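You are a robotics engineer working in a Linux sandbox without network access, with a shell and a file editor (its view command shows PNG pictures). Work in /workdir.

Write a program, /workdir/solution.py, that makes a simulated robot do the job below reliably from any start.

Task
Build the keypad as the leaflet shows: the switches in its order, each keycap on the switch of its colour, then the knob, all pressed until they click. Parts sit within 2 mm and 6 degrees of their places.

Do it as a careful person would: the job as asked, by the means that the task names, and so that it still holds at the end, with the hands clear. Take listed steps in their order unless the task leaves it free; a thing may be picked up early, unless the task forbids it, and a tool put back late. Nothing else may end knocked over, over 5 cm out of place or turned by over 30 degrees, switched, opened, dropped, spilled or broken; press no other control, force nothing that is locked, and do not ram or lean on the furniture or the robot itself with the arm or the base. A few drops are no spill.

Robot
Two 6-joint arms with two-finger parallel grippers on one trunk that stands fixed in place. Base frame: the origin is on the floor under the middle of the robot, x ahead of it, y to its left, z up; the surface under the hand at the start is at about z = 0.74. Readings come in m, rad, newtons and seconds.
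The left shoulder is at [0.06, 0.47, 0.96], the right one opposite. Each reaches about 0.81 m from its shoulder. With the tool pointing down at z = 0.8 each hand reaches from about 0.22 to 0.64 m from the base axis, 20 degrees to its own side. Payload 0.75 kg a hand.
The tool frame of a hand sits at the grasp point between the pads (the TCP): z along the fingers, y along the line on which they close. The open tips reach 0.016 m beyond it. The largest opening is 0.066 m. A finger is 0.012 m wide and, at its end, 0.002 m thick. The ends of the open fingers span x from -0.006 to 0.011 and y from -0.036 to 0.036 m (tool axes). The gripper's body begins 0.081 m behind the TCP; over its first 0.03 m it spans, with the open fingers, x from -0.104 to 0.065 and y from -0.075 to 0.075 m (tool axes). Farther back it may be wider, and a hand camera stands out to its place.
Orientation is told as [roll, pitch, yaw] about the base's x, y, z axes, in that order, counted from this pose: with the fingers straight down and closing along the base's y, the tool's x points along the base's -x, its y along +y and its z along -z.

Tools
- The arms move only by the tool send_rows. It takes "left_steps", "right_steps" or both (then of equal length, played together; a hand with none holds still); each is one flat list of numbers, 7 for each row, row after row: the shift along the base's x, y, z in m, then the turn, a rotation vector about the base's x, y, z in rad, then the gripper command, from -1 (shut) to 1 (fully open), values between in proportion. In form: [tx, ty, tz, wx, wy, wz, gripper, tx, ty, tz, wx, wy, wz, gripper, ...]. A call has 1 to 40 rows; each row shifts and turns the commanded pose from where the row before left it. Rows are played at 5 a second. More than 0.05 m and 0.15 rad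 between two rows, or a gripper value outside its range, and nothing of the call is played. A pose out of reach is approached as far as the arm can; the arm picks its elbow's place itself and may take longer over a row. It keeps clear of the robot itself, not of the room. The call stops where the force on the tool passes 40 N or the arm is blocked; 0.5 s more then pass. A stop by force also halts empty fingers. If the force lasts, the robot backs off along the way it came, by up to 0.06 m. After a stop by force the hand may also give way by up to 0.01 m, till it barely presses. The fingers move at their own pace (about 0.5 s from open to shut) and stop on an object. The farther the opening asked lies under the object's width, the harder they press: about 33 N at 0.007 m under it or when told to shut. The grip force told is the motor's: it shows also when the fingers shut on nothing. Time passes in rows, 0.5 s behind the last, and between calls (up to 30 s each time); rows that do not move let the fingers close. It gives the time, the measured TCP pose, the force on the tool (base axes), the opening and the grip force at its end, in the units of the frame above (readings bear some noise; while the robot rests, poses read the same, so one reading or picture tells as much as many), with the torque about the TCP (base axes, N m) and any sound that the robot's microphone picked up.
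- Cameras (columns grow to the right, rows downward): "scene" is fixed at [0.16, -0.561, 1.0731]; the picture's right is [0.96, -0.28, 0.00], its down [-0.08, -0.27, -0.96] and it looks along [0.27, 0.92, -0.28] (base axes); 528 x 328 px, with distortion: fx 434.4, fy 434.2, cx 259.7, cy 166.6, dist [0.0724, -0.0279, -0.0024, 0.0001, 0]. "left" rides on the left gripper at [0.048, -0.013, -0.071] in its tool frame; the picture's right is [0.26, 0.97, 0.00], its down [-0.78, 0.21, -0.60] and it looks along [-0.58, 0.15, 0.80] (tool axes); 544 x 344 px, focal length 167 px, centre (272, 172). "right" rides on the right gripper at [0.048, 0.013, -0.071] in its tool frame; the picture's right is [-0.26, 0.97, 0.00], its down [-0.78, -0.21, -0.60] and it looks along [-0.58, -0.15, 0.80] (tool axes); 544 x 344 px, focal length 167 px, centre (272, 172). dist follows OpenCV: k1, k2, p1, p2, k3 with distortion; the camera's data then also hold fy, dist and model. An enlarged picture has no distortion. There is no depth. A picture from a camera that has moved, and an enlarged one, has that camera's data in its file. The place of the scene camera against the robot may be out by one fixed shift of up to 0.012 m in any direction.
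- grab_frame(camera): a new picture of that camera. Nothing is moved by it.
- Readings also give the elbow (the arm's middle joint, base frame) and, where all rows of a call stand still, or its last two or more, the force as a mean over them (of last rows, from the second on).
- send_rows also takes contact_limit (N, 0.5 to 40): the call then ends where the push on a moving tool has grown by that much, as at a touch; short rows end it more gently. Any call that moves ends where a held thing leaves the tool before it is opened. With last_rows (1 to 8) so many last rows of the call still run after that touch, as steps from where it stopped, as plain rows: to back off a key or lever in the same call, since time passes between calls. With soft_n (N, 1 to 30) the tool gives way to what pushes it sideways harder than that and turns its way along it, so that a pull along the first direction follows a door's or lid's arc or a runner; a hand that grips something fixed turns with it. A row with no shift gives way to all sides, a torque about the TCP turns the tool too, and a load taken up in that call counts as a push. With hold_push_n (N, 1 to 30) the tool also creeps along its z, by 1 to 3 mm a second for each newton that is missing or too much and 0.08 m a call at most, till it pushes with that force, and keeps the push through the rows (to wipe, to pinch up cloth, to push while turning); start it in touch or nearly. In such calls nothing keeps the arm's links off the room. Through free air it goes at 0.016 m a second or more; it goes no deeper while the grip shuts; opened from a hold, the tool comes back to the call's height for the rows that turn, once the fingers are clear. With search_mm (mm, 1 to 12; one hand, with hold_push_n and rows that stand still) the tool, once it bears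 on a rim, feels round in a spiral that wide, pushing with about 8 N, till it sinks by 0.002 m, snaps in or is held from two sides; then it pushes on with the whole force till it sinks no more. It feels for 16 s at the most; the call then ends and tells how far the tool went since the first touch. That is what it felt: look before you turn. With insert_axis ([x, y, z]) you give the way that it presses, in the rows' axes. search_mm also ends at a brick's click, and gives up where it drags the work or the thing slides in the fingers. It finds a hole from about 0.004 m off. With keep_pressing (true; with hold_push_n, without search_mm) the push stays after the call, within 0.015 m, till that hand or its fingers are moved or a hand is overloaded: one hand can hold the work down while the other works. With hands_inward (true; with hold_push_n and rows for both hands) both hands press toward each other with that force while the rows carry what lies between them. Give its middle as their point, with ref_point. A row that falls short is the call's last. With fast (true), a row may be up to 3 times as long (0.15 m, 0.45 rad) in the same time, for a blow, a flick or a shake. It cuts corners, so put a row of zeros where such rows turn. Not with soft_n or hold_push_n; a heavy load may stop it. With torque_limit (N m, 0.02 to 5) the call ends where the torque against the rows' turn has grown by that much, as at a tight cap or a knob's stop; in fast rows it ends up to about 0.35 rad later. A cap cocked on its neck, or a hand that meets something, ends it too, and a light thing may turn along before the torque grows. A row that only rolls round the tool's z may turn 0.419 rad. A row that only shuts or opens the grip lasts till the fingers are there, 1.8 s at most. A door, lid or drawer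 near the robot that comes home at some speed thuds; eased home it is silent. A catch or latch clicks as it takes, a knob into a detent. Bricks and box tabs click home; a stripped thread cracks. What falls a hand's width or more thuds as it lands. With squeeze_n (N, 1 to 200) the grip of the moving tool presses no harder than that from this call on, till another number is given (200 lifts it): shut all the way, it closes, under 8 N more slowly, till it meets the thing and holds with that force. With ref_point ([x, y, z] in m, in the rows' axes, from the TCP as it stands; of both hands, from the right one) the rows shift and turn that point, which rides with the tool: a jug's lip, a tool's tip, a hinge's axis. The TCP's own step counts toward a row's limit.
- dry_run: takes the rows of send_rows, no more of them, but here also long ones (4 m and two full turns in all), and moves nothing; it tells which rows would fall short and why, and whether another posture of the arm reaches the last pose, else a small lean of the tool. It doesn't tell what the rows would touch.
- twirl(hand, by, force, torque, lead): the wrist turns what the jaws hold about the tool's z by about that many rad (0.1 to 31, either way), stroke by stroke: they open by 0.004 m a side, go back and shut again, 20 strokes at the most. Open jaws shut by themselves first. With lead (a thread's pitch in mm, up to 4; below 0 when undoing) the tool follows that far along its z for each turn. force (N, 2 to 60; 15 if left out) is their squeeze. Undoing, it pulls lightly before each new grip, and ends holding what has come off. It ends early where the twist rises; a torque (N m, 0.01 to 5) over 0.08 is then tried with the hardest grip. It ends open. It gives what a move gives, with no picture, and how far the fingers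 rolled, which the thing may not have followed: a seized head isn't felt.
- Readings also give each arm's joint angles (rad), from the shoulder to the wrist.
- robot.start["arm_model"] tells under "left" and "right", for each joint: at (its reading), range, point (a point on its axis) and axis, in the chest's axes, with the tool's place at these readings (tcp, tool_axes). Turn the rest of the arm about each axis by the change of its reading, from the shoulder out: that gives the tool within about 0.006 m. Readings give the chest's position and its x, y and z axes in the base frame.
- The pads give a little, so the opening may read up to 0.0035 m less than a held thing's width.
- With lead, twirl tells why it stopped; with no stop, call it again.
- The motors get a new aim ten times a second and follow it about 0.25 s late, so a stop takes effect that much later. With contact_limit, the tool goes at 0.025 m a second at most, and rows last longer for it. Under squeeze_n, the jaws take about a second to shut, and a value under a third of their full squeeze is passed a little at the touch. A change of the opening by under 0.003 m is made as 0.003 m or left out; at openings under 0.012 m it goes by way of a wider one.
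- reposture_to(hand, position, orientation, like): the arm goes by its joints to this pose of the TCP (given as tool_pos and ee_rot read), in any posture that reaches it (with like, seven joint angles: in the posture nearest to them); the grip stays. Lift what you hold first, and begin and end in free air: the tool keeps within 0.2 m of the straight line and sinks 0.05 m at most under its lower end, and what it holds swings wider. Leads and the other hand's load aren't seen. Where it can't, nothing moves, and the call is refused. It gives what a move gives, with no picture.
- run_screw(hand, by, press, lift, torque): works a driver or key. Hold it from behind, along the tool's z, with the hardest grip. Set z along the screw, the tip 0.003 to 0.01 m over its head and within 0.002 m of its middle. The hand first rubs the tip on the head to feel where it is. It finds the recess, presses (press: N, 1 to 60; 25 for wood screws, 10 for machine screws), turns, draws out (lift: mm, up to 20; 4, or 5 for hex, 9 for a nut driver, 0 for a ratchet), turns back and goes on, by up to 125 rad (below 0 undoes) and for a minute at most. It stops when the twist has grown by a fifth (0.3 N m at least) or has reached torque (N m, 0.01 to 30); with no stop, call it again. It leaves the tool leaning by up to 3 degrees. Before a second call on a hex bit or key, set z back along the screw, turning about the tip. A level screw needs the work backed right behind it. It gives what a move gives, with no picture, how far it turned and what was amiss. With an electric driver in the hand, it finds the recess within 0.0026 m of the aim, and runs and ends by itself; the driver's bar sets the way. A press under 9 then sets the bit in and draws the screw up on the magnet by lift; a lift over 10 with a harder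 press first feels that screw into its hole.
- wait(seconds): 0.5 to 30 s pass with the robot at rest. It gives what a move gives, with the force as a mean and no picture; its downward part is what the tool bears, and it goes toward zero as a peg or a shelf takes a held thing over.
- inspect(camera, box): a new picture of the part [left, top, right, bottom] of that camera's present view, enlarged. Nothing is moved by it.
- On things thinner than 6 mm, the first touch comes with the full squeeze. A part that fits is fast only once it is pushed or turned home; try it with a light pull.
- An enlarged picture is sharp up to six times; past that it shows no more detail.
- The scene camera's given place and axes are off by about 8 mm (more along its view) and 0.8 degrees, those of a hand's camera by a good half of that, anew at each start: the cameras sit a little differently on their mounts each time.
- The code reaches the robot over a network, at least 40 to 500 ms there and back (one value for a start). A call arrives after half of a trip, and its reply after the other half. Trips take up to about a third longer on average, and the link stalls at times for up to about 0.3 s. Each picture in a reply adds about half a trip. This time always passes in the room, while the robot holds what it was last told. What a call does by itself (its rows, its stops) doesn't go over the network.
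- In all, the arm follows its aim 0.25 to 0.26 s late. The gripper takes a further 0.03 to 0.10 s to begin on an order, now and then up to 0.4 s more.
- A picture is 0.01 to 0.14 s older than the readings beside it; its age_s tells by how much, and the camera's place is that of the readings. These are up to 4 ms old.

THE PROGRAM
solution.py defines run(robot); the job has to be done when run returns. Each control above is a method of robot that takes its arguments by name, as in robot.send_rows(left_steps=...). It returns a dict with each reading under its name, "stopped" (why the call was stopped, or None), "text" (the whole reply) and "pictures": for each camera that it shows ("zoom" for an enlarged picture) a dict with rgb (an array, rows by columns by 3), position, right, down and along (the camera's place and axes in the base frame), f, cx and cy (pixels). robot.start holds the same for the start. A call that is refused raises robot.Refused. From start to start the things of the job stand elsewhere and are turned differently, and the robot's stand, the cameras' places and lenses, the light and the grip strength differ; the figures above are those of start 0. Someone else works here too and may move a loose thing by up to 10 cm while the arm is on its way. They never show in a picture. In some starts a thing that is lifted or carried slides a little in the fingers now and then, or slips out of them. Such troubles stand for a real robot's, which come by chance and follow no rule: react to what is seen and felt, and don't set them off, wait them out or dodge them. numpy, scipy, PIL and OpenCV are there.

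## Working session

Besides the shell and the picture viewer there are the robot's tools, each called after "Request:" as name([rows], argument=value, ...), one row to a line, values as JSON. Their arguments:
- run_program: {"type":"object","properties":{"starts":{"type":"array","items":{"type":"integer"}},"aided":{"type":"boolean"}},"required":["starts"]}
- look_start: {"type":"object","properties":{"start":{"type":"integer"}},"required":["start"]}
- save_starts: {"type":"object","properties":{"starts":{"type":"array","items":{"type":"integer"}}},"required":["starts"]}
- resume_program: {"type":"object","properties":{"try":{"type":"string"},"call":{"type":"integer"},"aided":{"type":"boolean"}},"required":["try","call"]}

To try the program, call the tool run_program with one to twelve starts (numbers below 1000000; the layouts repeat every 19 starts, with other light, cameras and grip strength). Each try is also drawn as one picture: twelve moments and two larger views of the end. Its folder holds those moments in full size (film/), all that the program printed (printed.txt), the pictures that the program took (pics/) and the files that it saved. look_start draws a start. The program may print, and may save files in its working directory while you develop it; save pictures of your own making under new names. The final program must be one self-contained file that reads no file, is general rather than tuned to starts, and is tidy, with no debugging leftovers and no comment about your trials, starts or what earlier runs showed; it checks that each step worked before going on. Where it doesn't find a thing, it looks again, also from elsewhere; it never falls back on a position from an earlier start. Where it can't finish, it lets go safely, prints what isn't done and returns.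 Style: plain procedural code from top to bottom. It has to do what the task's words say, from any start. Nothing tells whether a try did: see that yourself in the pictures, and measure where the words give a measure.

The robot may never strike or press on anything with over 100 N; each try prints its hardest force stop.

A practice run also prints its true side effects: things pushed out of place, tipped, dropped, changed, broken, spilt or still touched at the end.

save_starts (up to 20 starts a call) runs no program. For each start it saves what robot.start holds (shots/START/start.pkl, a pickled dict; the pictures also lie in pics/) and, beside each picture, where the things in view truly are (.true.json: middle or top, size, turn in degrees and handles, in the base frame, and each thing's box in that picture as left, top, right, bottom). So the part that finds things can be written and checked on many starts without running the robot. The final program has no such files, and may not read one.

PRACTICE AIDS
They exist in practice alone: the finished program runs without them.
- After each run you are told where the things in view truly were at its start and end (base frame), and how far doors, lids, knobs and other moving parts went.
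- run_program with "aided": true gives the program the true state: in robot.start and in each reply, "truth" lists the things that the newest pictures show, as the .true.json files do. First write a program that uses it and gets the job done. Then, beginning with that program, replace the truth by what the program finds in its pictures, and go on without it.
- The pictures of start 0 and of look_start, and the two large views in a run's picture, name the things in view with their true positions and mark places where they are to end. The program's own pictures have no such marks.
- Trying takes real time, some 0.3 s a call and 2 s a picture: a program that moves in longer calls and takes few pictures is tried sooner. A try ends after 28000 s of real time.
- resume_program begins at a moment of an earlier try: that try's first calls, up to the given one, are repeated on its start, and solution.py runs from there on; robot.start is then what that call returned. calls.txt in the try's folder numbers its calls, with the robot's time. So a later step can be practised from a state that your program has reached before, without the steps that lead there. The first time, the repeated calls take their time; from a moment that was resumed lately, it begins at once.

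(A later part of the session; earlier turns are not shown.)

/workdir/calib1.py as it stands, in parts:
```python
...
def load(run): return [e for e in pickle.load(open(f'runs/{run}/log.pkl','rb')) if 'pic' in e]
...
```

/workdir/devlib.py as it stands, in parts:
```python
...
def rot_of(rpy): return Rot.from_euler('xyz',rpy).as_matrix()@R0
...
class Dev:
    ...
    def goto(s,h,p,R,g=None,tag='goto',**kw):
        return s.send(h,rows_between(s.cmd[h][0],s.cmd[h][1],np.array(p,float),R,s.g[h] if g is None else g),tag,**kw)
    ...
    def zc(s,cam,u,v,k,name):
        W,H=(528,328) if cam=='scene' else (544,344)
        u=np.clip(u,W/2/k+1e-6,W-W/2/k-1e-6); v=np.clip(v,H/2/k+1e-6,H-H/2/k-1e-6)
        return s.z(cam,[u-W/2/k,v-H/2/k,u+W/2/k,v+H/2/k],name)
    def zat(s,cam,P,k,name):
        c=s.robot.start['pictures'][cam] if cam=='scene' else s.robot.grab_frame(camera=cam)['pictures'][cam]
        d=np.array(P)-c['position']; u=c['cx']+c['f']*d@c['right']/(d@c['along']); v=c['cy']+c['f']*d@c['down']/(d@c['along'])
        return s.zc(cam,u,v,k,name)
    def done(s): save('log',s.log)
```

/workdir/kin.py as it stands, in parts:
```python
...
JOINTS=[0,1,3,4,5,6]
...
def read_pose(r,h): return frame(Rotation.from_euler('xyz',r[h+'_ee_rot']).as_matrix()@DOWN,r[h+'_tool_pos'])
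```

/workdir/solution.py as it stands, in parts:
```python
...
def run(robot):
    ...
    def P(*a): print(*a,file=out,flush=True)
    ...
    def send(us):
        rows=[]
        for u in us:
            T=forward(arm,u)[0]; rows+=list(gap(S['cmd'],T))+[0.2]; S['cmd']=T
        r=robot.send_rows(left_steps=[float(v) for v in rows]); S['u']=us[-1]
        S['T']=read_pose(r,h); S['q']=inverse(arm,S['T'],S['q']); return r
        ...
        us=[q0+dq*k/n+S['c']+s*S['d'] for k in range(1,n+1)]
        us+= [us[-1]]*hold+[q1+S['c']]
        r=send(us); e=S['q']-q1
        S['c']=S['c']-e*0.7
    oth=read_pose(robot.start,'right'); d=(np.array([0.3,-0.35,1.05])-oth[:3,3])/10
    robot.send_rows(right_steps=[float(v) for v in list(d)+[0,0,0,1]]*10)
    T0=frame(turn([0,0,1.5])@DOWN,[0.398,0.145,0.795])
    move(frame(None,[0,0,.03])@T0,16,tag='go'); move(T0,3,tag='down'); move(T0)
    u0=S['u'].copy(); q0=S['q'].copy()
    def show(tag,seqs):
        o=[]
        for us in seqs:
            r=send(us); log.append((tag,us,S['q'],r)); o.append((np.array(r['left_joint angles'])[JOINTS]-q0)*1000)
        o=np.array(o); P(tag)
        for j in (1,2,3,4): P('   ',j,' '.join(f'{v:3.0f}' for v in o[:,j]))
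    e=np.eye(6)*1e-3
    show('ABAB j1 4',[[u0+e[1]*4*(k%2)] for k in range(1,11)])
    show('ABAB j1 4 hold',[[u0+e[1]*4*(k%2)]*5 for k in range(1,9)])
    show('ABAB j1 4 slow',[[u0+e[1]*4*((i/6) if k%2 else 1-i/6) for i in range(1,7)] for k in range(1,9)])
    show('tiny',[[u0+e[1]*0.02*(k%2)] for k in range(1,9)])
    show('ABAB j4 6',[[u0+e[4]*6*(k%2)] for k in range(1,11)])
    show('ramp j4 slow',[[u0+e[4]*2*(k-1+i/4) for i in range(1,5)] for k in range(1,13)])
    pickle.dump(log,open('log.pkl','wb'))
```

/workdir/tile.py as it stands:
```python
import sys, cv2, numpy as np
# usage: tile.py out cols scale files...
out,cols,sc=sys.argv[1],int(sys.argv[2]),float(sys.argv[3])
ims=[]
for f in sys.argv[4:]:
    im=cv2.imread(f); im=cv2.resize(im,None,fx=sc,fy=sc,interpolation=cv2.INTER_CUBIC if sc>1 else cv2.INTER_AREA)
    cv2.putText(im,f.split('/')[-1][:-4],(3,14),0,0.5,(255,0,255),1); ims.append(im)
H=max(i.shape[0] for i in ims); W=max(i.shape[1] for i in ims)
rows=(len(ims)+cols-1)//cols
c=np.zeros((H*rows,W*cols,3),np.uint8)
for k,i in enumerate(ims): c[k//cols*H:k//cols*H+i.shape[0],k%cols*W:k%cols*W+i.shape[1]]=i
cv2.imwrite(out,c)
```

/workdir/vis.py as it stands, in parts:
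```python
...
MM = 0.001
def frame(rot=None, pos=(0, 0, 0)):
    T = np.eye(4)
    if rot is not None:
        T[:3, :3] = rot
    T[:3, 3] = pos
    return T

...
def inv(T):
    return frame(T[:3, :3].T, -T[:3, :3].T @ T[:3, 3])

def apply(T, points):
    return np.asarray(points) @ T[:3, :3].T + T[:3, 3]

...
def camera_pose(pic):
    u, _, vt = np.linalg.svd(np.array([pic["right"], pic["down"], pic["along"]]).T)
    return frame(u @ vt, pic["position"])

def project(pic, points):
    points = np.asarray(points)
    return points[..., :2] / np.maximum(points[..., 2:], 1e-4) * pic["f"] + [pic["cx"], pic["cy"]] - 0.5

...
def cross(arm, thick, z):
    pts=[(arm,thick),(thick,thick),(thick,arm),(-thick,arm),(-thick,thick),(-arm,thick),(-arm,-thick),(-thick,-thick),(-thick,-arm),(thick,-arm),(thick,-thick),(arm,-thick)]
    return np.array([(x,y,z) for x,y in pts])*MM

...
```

```bash
cd /workdir; R=$(ls -d runs/* | tail -1); cat $R/dev.txt
```

```text
ABAB j1 4
    1   1   1   1   1   1   1   1   1   1   1
    2  -0  -0  -0  -0  -0  -0  -0  -0  -0  -0
    3  -0  -0   4   4   4   4   4   4   4   4
    4   1   4  -8  -4  -8  -6  -6  -3  -6  -4
ABAB j1 4 hold
    1   1   1   1   1   1   1   1   1
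    2   2   2   2   2   4   4   4   4
    3   4   4   4   4   4   4   4   4
    4 -10  -6 -10  -6  -8  -4  -8  -4
ABAB j1 4 slow
    1   1   1   1   1   1   1   1   1
    2   4   4   4   4   4   4   4   4
    3   4   4   4   4   4   4   4   4
    4  -8  -6  -8  -3  -8  -6  -8  -3
tiny
    1   1   1   1   1   1   1   1   1
    2   4   2   2   2   2   2   2   2
    3   4   5   5   5   5   5   5   5
    4  -3  -3  -3  -3  -3  -3  -3  -3
ABAB j4 6
    1   1   1   1   1   1   1   1   1   1   1
    2   2   2   2   2  -0  -0  -0  -0  -0  -0
    3   5   2   2   2   2   2   2   2   2   2
    4   3   3   1   3   3   3   3   3   3   4
ramp j4 slow
    1   1   1   1   1   1   1   1   1   1   1  -1  -1
    2  -0  -0  -0  -0   2   2   4   4   4   7   9   9
    3   2   2  -0  -0  -0  -0  -0  -0   2   2   2   2
    4   4   3  -1   1   3   3   6  11  10  11  11  18
```

```bash
cd /workdir; python3 - <<'E'
s=open('solution.py').read()
s=s[:s.index("    u0=S['u'].copy(); q0")]+'''    u0=S['u'].copy(); q0=S['q'].copy()
    def show(tag,seqs,js):
        o=[]
        for us in seqs:
            r=send(us); log.append((tag,us,S['q'],r)); o.append((np.array(r['left_joint angles'])[JOINTS]-q0)*1000)
        o=np.array(o); P(tag)
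        for j in js: P('   ',j,' '.join(f'{v:3.0f}' for v in o[:,j]))
    e=np.eye(6)*1e-3
    show('ramp j5 2',[[u0+e[5]*2*k] for k in list(range(1,16))+list(range(14,4,-1))],(3,4,5))
    show('detour j5',[[u0+e[5]*(2*k-40),u0+e[5]*2*k] for k in range(1,13)],(3,4,5))
    show('detour j5, ramp j4',[[u0+e[5]*(-40)+e[4]*2*k,u0+e[4]*2*k] for k in list(range(0,10))+list(range(8,0,-1))],(1,2,3,4,5))
    pickle.dump(log,open('log.pkl','wb'))
'''
open('solution.py','w').write(s)
E
```

```text
(no output)
```

Request:
run_program(starts=[0])

```text
start 0: the program ran to its end; ended at 61 s after 59 calls; force stops 0; side effects: none; picture: runs/012_start0/film.png
truly, at the start (base frame, m): keypad case middle [0.396, 0.113, 0.756], turned -94.0 degrees; green key switch middle [0.438, 0.294, 0.748], turned -66.0 degrees; green keycap middle [0.453, 0.225, 0.746], turned -94.0 degrees; red key switch middle [0.333, 0.227, 0.748], turned 85.0 degrees; red keycap middle [0.308, 0.415, 0.746], turned -62.0 degrees; white key switch middle [0.465, 0.118, 0.748], turned 155.0 degrees; white keycap middle [0.523, 0.367, 0.746], turned -74.0 degrees; blue key switch middle [0.385, 0.219, 0.748], turned 118.0 degrees; blue keycap middle [0.335, 0.294, 0.746], turned 16.0 degrees; yellow key switch middle [0.469, -0.069, 0.748], turned -143.0 degrees; yellow keycap middle [0.285, 0.26, 0.746], turned 0.0 degrees; keypad knob middle [0.476, 0.178, 0.748], turned 121.0 degrees; keypad leaflet middle [0.711, 0.221, 0.873], turned -78.0 degrees
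truly, at the end (base frame, m): keypad case middle [0.396, 0.113, 0.756], turned -94.0 degrees; green key switch middle [0.438, 0.294, 0.748], turned -66.0 degrees; green keycap middle [0.453, 0.225, 0.746], turned -94.0 degrees; red key switch middle [0.333, 0.227, 0.748], turned 85.0 degrees; red keycap middle [0.308, 0.415, 0.746], turned -62.0 degrees; white key switch middle [0.465, 0.118, 0.748], turned 155.0 degrees; white keycap middle [0.523, 0.367, 0.746], turned -74.0 degrees; blue key switch middle [0.385, 0.219, 0.748], turned 118.0 degrees; blue keycap middle [0.335, 0.294, 0.746], turned 16.0 degrees; yellow key switch middle [0.469, -0.069, 0.748], turned -143.0 degrees; yellow keycap middle [0.285, 0.26, 0.746], turned 0.0 degrees; keypad knob middle [0.476, 0.178, 0.748], turned 121.0 degrees; keypad leaflet middle [0.711, 0.221, 0.873], turned -78.0 degrees; speaker volume knob middle [0.625, -0.445, 0.91], turned to 0.0 degrees (shut 0.0, open 270.0); black speaker middle [0.622, -0.495, 0.825], turned -93.0 degrees
truly, parts that move: speaker volume knob turns from 0 (shut) to 270 (open) degrees: 0 at the start, 0 to 0 on the way, 0 at the end
```

```bash
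cd /workdir; R=$(ls -d runs/* | tail -1); cat $R/dev.txt
```

```text
ramp j5 2
    3  -2  -2  -2  -2  -2  -2  -2  -2   1   1   1   1  -2  -2  -4  -4  -4  -4   5   1   1   1   1   1   1
    4  -2  -2  -2  -0  -0  -0  -0   5  -4   3   3   3  -0  -2  -2  -2  -2  -2   1  -2  -2  -2  -2   5   5
    5  -1  -1  -1   4   4   4   4   6   6   9   9   9  25  25  25  25  25  25  23  22  22  22  22  16  16
detour j5
    3   1  -0   1   3   3  -0   1   3  -4  -2  -0  -2
    4   1   8   1   3   1   5   3  -0  -0  -4   3   1
    5 -10  -1   1  -5  -3   2   4   6  11  15  16  18
detour j5, ramp j4
    1   0   0   0   0   0   0   0   0   0   0   0   0   0   0   0   0   0   0
    2   3   3   3   3   3   3   3   3   3   1   1   1   3   3   3   1   1   3
    3  -4   3   3  -0  -2  -4   1  -2   1  -4  -0  -4  -0   3   1  -0  -2  -0
    4  -2   1   5  10  10  10  14  19  19  21  14  14  12  10  14  10   1  -2
    5 -10 -15 -13  -6 -10 -12 -13  -6 -12  -6  -6  -8 -10 -15 -10  -6  -5 -10
```

```bash
cd /workdir
cat > fing.py <<'E'
from kin import *
import pickle
from scipy.optimize import least_squares
np.set_printoptions(precision=2,suppress=True,linewidth=200)
L={e['tag']:e for e in pickle.load(open('runs/005_start0/log.pkl','rb')) if 'pic' in e}
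e=L['g0z']; M=inv(read_pose(e['r'],'left'))@camera_pose(e['pic']); print(M*[1,1,1,1000])
# corners: name -> list of (tag, side, u, v)
obs={'B':[('c1b',-1,137,192),('c1b',1,379,252),('g0z',-1,78,100),('g0z',1,437,190),('g-0.5z',-1,169,122),('g-0.5z',1,355,169)],
 'C':[('c1b',-1,136,227),('c1b',1,365,283),('g0z',-1,66,200),('g0z',1,403,279),('g-0.5z',1,323,262)],
 'A':[('c1b',-1,131,190.5),('g0z',-1,63,96),('g-0.5z',-1,154,118)]}
for n,o in obs.items():
    def res(p):
        return np.concatenate([project(L[t]['pic'],apply(inv(M),np.array([p[0],p[3]+s*(L[t]['r']['left_grip_width']*500+p[1]),p[2]])*MM))-[u,v] for t,s,u,v in o]+[[0.01*p[3]]])
    r=least_squares(res,[0,0,16,0]); print(n,r.x,r.fun)
ims=[cv2.resize((255*(L[t]['pic']['rgb'][:,:,::-1]/255.)**.55).astype(np.uint8),None,fx=1.4,fy=1.4) for t in('g0z','g-0.5z','g0','c1b')]
cv2.imwrite('tmp/a.png',np.vstack([np.hstack(ims[:2]),np.hstack(ims[2:])]))
E
python3 fing.py
```

```text
[[   0.26   -0.78   -0.58   47.73]
 [   0.97    0.21    0.15  -12.65]
 [   0.     -0.6     0.8   -70.23]
 [   0.      0.      0.   1000.  ]]
B [10.91 -0.06 12.59 -4.87] [ 0.18 -0.43 -0.47 -0.88 -0.1   0.47  0.94 -0.7  -0.26  0.88 -0.47 -0.28 -0.05]
C [ 1.89 -0.47 10.94 -4.86] [-0.06 -0.01  0.13 -3.08 -0.32  1.51  0.4   0.51 -0.07 -1.08 -0.05]
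A [11.09  6.11 12.35 -0.  ] [ 0.54 -0.62 -0.37 -0.19  0.19  0.41 -0.  ]
```

View /workdir/tmp/a.png

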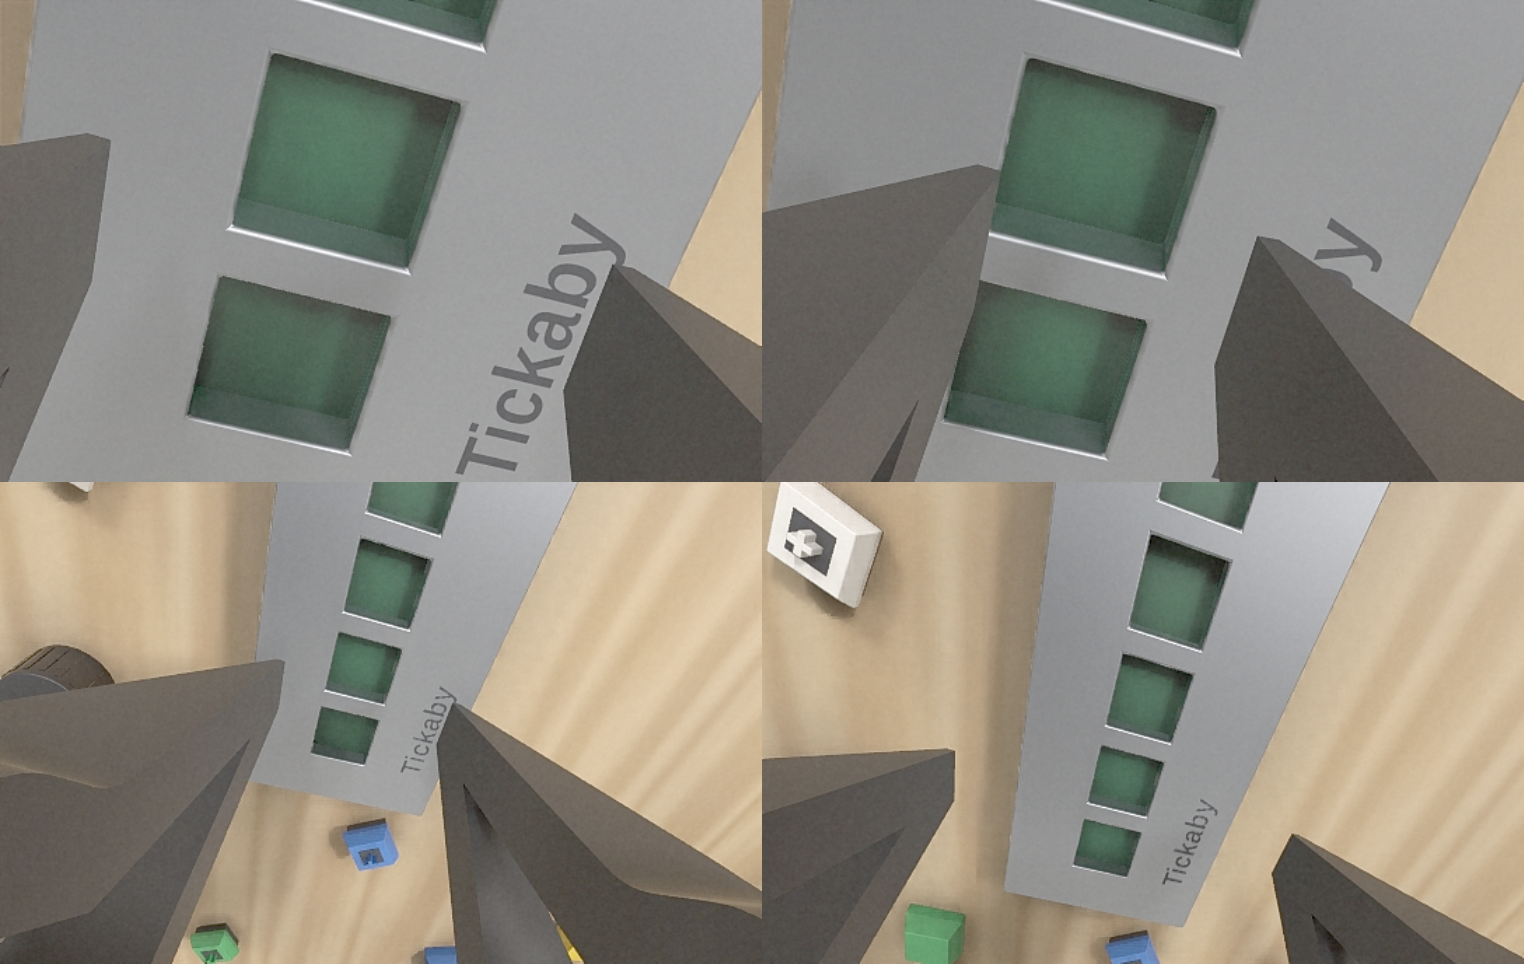

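```bash
cd /workdir; cat > solution.py <<'E'
import sys; sys.path.insert(0,'/workdir')
from devlib import *
def run(robot):
    d=Dev(robot)
    d.goto('left',[0.33,0.36,1.0],rot_of([0,0,0]))
    for h,p in (('right',[0.40,-0.03,0.87]),('left',[0.36,0.45,0.87])):
        d.goto(h,p,rot_of([0,0,0]))
        if h=='right':
            d.zat('scene',np.array(p)+[0,0,.1],2.0,'side')
            d.goto(h,p,rot_of([0,0,1.3])); d.zat('scene',np.array(p)+[0,0,.1],2.0,'front')
            d.goto(h,p,rot_of([0,0,-0.27])); d.zat('scene',np.array(p)+[0,0,.1],2.0,'side2'); d.zat('scene',np.array(p)+[0,0,.0],6,'side3')
        for w in (66,44,24):
            d.send(h,[[0,0,0,0,0,0,w/33-1]]*2)
            d.zc(h,272,145,3,f'{h}{w}')
            if w!=44:
              for s in(-1,1):
                u=272+s*w*0.9+(-5 if h=='left' else 5); d.zc(h,u,140+s*w*.23*(1 if h=='left' else -1),6,f'{h}{w}_{s}')
        if h=='right': d.goto(h,[0.25,-0.3,1.08],rot_of([0,0,0]))
    h='left'; p=np.array([0.42,0.12,0.80]); R=rot_of([0,0,1.5])
    d.goto(h,p+[0,0,.05],R)
    r=(p-[.06,.47,.8]); r/=np.linalg.norm(r); t=np.cross([0,0,1],r); up=np.array([0,0,1.])
    rng=np.random.default_rng(1); g=d.g[h]
    for k in range(14):
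        c=p+(rng.normal(size=3)*.0015 if k>3 else 0)
        pts=[c+up*.02-r*.008+t*.01]*2+[c+up*.02+r*.002-t*.003]*2+[c+up*.012,c,c,c]
        rows=[]; a=d.cmd[h][0]
        for b in pts: rows.append(list(b-a)+[0,0,0,g]); a=b
        d.send(h,rows,'settle')
        if k%4==3:
            d.send(h,[[0,0,0,0,0,0,g]]*3,'  hold'); d.send(h,[[0,0,-.001,0,0,0,g]]*4+[[0,0,0,0,0,0,g]],'  down')
    d.done()
E
```

```text
(no output)
```

Request:
run_program(starts=[0])

```text
start 0: the program ran to its end; ended at 66 s after 51 calls; force stops 0; side effects: none; picture: runs/013_start0/film.png
truly, at the start (base frame, m): keypad case middle [0.396, 0.113, 0.756], turned -94.0 degrees; green key switch middle [0.438, 0.294, 0.748], turned -66.0 degrees; green keycap middle [0.453, 0.225, 0.746], turned -94.0 degrees; red key switch middle [0.333, 0.227, 0.748], turned 85.0 degrees; red keycap middle [0.308, 0.415, 0.746], turned -62.0 degrees; white key switch middle [0.465, 0.118, 0.748], turned 155.0 degrees; white keycap middle [0.523, 0.367, 0.746], turned -74.0 degrees; blue key switch middle [0.385, 0.219, 0.748], turned 118.0 degrees; blue keycap middle [0.335, 0.294, 0.746], turned 16.0 degrees; yellow key switch middle [0.469, -0.069, 0.748], turned -143.0 degrees; yellow keycap middle [0.285, 0.26, 0.746], turned 0.0 degrees; keypad knob middle [0.476, 0.178, 0.748], turned 121.0 degrees; keypad leaflet middle [0.711, 0.221, 0.873], turned -78.0 degrees
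truly, at the end (base frame, m): keypad case middle [0.396, 0.113, 0.756], turned -94.0 degrees; green key switch middle [0.438, 0.294, 0.748], turned -66.0 degrees; green keycap middle [0.453, 0.225, 0.746], turned -94.0 degrees; red key switch middle [0.333, 0.227, 0.748], turned 85.0 degrees; red keycap middle [0.308, 0.415, 0.746], turned -62.0 degrees; white key switch middle [0.465, 0.118, 0.748], turned 155.0 degrees; white keycap middle [0.523, 0.367, 0.746], turned -74.0 degrees; blue key switch middle [0.385, 0.219, 0.748], turned 118.0 degrees; blue keycap middle [0.335, 0.294, 0.746], turned 16.0 degrees; yellow key switch middle [0.469, -0.069, 0.748], turned -143.0 degrees; yellow keycap middle [0.285, 0.26, 0.746], turned 0.0 degrees; keypad knob middle [0.476, 0.178, 0.748], turned 121.0 degrees; keypad leaflet middle [0.711, 0.221, 0.873], turned -78.0 degrees; speaker volume knob middle [0.625, -0.445, 0.91], turned to 0.0 degrees (shut 0.0, open 270.0)
truly, parts that move: speaker volume knob turns from 0 (shut) to 270 (open) degrees: 0 at the start, 0 to 0 on the way, 0 at the end
```

```bash
cd /workdir; R=$(ls -d runs/* | tail -1); grep -E "settle|hold|down" $R/dev.txt | sed 's/pos.*err/err/; s/ F .*//'; python3 tile.py tmp/a.png 3 1 $R/{front,side2,side3,right44,left44,left24}.png
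```

```text
settle t 28.8 err [ 0.9 -0.7  3.4] [1.73 0.16 0.  ]
settle t 31.0 err [-1.   0.2  3.9] [1.62 0.12 0.  ]
settle t 33.2 err [-0.5 -0.3  3.5] [1.62 0.12 0.  ]
settle t 35.4 err [-0.1  0.7  5. ] [1.62 0.12 0.  ]
  hold t 36.6 err [-0.2  0.9  4.7] [1.62 0.12 0.  ]
  down t 38.2 err [0.  0.7 3.8] [1.62 0.12 0.  ]
settle t 40.4 err [ 0.9 -0.6  3.4] [1.62 0.12 0.  ]
settle t 42.5 err [0.8 0.4 3.6] [1.62 0.12 0.  ]
settle t 44.8 err [ 0.6 -0.1  4.7] [1.62 0.12 0.  ]
settle t 47.0 err [-0.6  0.6  4.1] [1.62 0.12 0.  ]
  hold t 48.2 err [-0.5  0.8  3.6] [1.62 0.12 0.  ]
  down t 49.8 err [-0.9  1.3  2.9] [1.73 0.16 0.  ]
settle t 52.0 err [-0.1 -0.2  3.9] [1.62 0.12 0.  ]
settle t 54.2 err [0.6 0.1 4.3] [1.62 0.12 0.  ]
settle t 56.4 err [ 0.3 -0.9  3.6] [1.62 0.12 0.  ]
settle t 58.6 err [-0.2  0.2  2.1] [1.62 0.12 0.  ]
  hold t 59.8 err [-0.3  0.3  1.9] [1.73 0.16 0.  ]
  down t 61.4 err [-0.1  0.3  3.3] [1.73 0.16 0.  ]
settle t 63.6 err [1.3 0.3 3.2] [1.73 0.16 0.  ]
settle t 65.8 err [0.9 0.4 4.6] [ 1.61  0.   -0.06]
```

View /workdir/tmp/a.png

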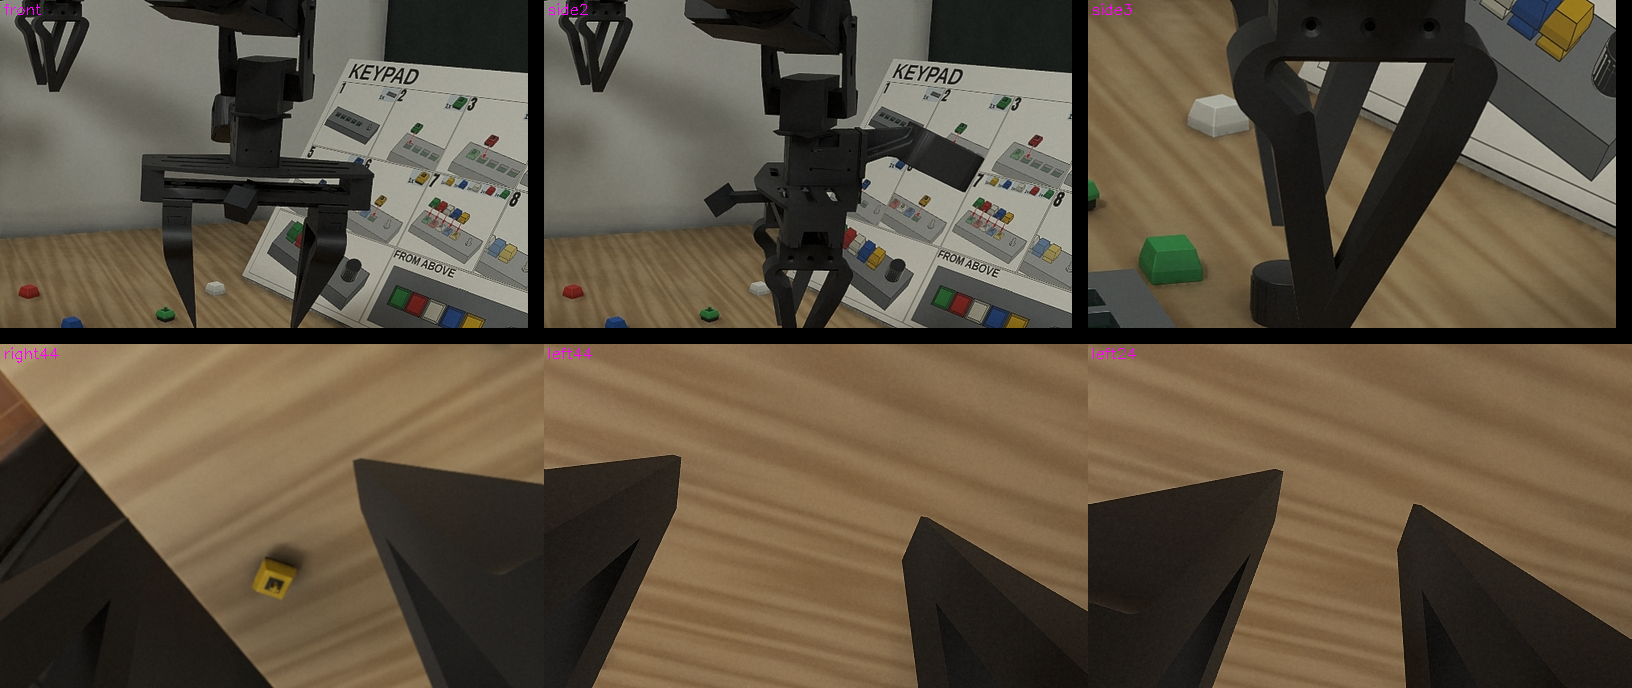

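```bash
cd /workdir && ls && cat vis.py
```

```text
__pycache__
ana1.py
ana2.py
calib1.py
calib2.py
calib3.py
devlib.py
fing.py
kin.py
mont.py
pics
reach.py
runs
shots
solution.py
start0
tile.py
tmp
vis.py
import numpy as np, cv2
from scipy.spatial import ConvexHull
from scipy.spatial.transform import Rotation

MM = 0.001

def frame(rot=None, pos=(0, 0, 0)):
    T = np.eye(4)
    if rot is not None:
        T[:3, :3] = rot
    T[:3, 3] = pos
    return T

def turn(vector):
    return Rotation.from_rotvec(vector).as_matrix()

def spin(angle, pos=(0, 0, 0)):
    return frame(turn([0, 0, angle]), pos)

def inv(T):
    return frame(T[:3, :3].T, -T[:3, :3].T @ T[:3, 3])

def apply(T, points):
    return np.asarray(points) @ T[:3, :3].T + T[:3, 3]

def nudge(T, step):
    return T @ frame(turn(step[3:]), step[:3])

def offset(A, B):
    D = inv(A) @ B
    return np.r_[D[:3, 3], Rotation.from_matrix(D[:3, :3]).as_rotvec()]

def camera_pose(pic):
    u, _, vt = np.linalg.svd(np.array([pic["right"], pic["down"], pic["along"]]).T)
    return frame(u @ vt, pic["position"])

def project(pic, points):
    points = np.asarray(points)
    return points[..., :2] / np.maximum(points[..., 2:], 1e-4) * pic["f"] + [pic["cx"], pic["cy"]] - 0.5

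def square(half, z, x=0.0):
    return np.array([[x + half, half, z], [x - half, half, z], [x - half, -half, z], [x + half, -half, z]]) * MM

def circle(radius, z, x=0.0, n=32):
    a = np.arange(n) * 2 * np.pi / n
    return np.c_[x + radius * np.cos(a), radius * np.sin(a), np.full(n, z)] * MM

def solid(*rings):
    return np.unique(ConvexHull(np.vstack(rings)).equations.round(7), axis=0)

def loop(ring):
    return [(a, b) for a, b in zip(ring, np.roll(ring, -1, axis=0))]

def model(edges, solids, piece):
    rows = []
    for a, b in edges:
        n = max(1, round(np.linalg.norm(b - a) / piece))
        cuts = np.linspace(0.06, 0.94, n + 1) if n > 1 else [0.15, 0.85]
        rows += [(a + (b - a) * s, a + (b - a) * t) for s, t in zip(cuts, cuts[1:])]
    return {"pieces": np.array(rows), "solids": solids}

def hidden(points, solids, eye):
    out = np.zeros(len(points), bool)
    for planes in solids:
        at = points @ planes[:, :3].T + planes[:, 3] + 0.03 * MM
        rate = (eye - points) @ planes[:, :3].T
        t = -at / np.where(np.abs(rate) < 1e-12, 1e-12, rate)
        enter = np.where(rate < 0, t, 0).max(axis=1)
        leave = np.where(rate >= 0, t, 1).min(axis=1)
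        out |= np.maximum(enter, 0) < np.minimum(leave, 1)
    return out

def smooth(pic):
    if "smooth" not in pic:
        pic["smooth"] = cv2.GaussianBlur(pic["rgb"].astype(np.float32), (0, 0), 0.7)
    return pic["smooth"]

def visible(pic, shape, pose, blockers=()):
    ends = apply(pose, shape["pieces"])
    px = project(pic, ends)
    h, w = pic["rgb"].shape[:2]
    ok = ((px > 3) & (px < [w - 4, h - 4])).all(axis=(1, 2)) & (ends[..., 2] > 0.01).all(axis=1)
    ok &= np.linalg.norm(px[:, 1] - px[:, 0], axis=1) > 1.0
    for solids, place in [(shape["solids"], pose), *blockers]:
        back = inv(place)
        ok &= ~hidden(apply(back, ends.reshape(-1, 3)), solids, back[:3, 3]).reshape(-1, 2).any(axis=1)
    return np.flatnonzero(ok), px[ok]

def profiles(pic, px, reach):
    along = px[:, 1] - px[:, 0]
    normal = along[:, ::-1] * [1, -1] / np.linalg.norm(along, axis=1, keepdims=True)
    steps = np.arange(-reach - 1.5, reach + 1.6, 0.5)
    grid = (px[:, None, None, 0] + np.linspace(0, 1, 9)[None, :, None, None] * along[:, None, None]
            + steps[None, None, :, None] * normal[:, None, None]).astype(np.float32)
    strip = cv2.remap(smooth(pic), grid.reshape(-1, len(steps), 2), None, cv2.INTER_LINEAR, borderMode=cv2.BORDER_REPLICATE)
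    strip = strip.reshape(len(px), 9, len(steps), 3).mean(axis=1)
    return normal, steps[1:-1], np.linalg.norm(strip[:, 2:] - strip[:, :-2], axis=2)

def find_edges(pic, px, reach):
    normal, steps, slope = profiles(pic, px, reach)
    mid = slope[:, 1:-1]
    peak = (mid >= slope[:, :-2]) & (mid > slope[:, 2:])
    score = np.where(peak, mid, 0) / (1 + (2 * steps[1:-1] / reach) ** 2)
    best = score.argmax(axis=1)
    a, b, c = (slope[np.arange(len(px)), best + k] for k in range(3))
    shift = steps[best + 1] + 0.25 * (a - c) / np.minimum(a - 2 * b + c, -1e-6)
    strength = np.where(score.max(axis=1) > 0, b, 0)
    return normal, px.mean(axis=1) + normal * np.clip(shift, -reach - 1, reach + 1)[:, None], strength

def fit(pics, shape, pose, reaches=(8, 5, 3, 2, 2), sigma=(0.02, 0.02, 0.02, 0.2, 0.2, 0.2), blockers=(), prior=None, keep=None):
    prior = pose if prior is None else prior
    stiff = 1 / np.asarray(sigma) ** 2
    for reach in reaches:
        marks = []
        for pic in pics:
            index, px = visible(pic, shape, pose, blockers)
            if len(index):
                marks.append((pic, index, *find_edges(pic, px, reach)))
        if not marks:
            return pose, 0.0
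        for _ in range(5):
            J, miss, trust = [], [], []
            for pic, index, normal, found, strength in marks:
                P = shape["pieces"][index].mean(axis=1)
                Q = apply(pose, P)
                g = np.c_[normal, -(normal * Q[:, :2]).sum(axis=1) / Q[:, 2]] * (pic["f"] / Q[:, 2:]) @ pose[:3, :3]
                J.append(np.c_[g, np.cross(P, g)])
                miss.append(((found - project(pic, Q)) * normal).sum(axis=1))
                trust.append(strength ** 2 / (strength ** 2 + 16))
            J, miss, trust = np.vstack(J), np.concatenate(miss), np.concatenate(trust)
            w = trust / (1 + (miss / (0.3 * reach)) ** 2) / 0.5 ** 2
            step = np.linalg.solve(J.T @ (J * w[:, None]) + np.diag(stiff), J.T @ (w * miss) + stiff * offset(pose, prior))
            pose = nudge(pose, step)
    if keep is not None:
        keep[:] = [marks, miss, trust]
    return pose, float(np.mean(trust * (np.abs(miss) < 0.8)))

def draw(pic, shape, pose, blockers=(), k=2, im=None, col=(255,0,255)):
    if im is None: im=cv2.resize(pic['rgb'][:,:,::-1],None,fx=k,fy=k,interpolation=cv2.INTER_CUBIC)
    _,px=visible(pic,shape,pose,blockers)
    for a,b in px:
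        a,b=a*.8+b*.2,a*.2+b*.8
        cv2.line(im,tuple(((a+.5)*k*16-8).astype(int)),tuple(((b+.5)*k*16-8).astype(int)),col,1,cv2.LINE_AA,4)
    return im

def cross(arm, thick, z):
    pts=[(arm,thick),(thick,thick),(thick,arm),(-thick,arm),(-thick,thick),(-arm,thick),(-arm,-thick),(-thick,-thick),(-thick,-arm),(thick,-arm),(thick,-thick),(arm,-thick)]
    return np.array([(x,y,z) for x,y in pts])*MM

def switch_shape(hf=7.8,zf=1.6,ht=6.23,zt=6.15,hd=3.6,zs=10.05,arm=2.02,th=0.61,hb=6.2,zb=-4.8):
    foot,waist,top,dark=square(hf,0),square(hf,zf),square(ht,zt),square(hd,zt+0.05)
    c=cross(arm,th,zs); c0=cross(arm,th,zt)
    edges=loop(foot)+loop(waist)+loop(top)+loop(dark)+list(zip(waist,top))+loop(c)+loop(square(hb,zb))
    return model(edges,[solid(foot,waist,top),solid(c[[0,5,6,11]],c0[[0,5,6,11]]),solid(c[[2,3,8,9]],c0[[2,3,8,9]]),solid(square(hb,0),square(hb,zb))],2.5*MM)

def cap_shape(hf=9.0,zf=4.0,ht=7.0,zt=11.5):
    foot,waist,top=square(hf,0),square(hf,zf),square(ht,zt)
    return model(loop(foot)+loop(waist)+loop(top)+list(zip(waist,top))+list(zip(foot,waist)),[solid(foot,waist,top)],2.5*MM)

def knob_shape(r=11.0,h=16.0,rt=11.0):
    foot,top=circle(r,0),circle(rt,h)
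    return model(loop(foot)+loop(top),[solid(foot,top)],2.5*MM)

def case_shape(L=76.,W=25.85,x0=-54.9,pitch=19.05,hh=7.2,zh=-0.2,xs=56.,rs=2.1,zs=13.5,y0=2.):
    rim=np.array([[L,W,0],[-L,W,0],[-L,-W,0],[L,-W,0]])*MM-[0,y0*MM,0]
    edges=loop(rim)+loop(circle(rs,zs,xs,8))
    for i in range(5): edges+=loop(square(hh,zh,x0+pitch*i))
    return model(edges,[solid(circle(3,0,xs,12),circle(3,zs-2,xs,12),circle(rs,zs,xs,12))],5*MM)
```

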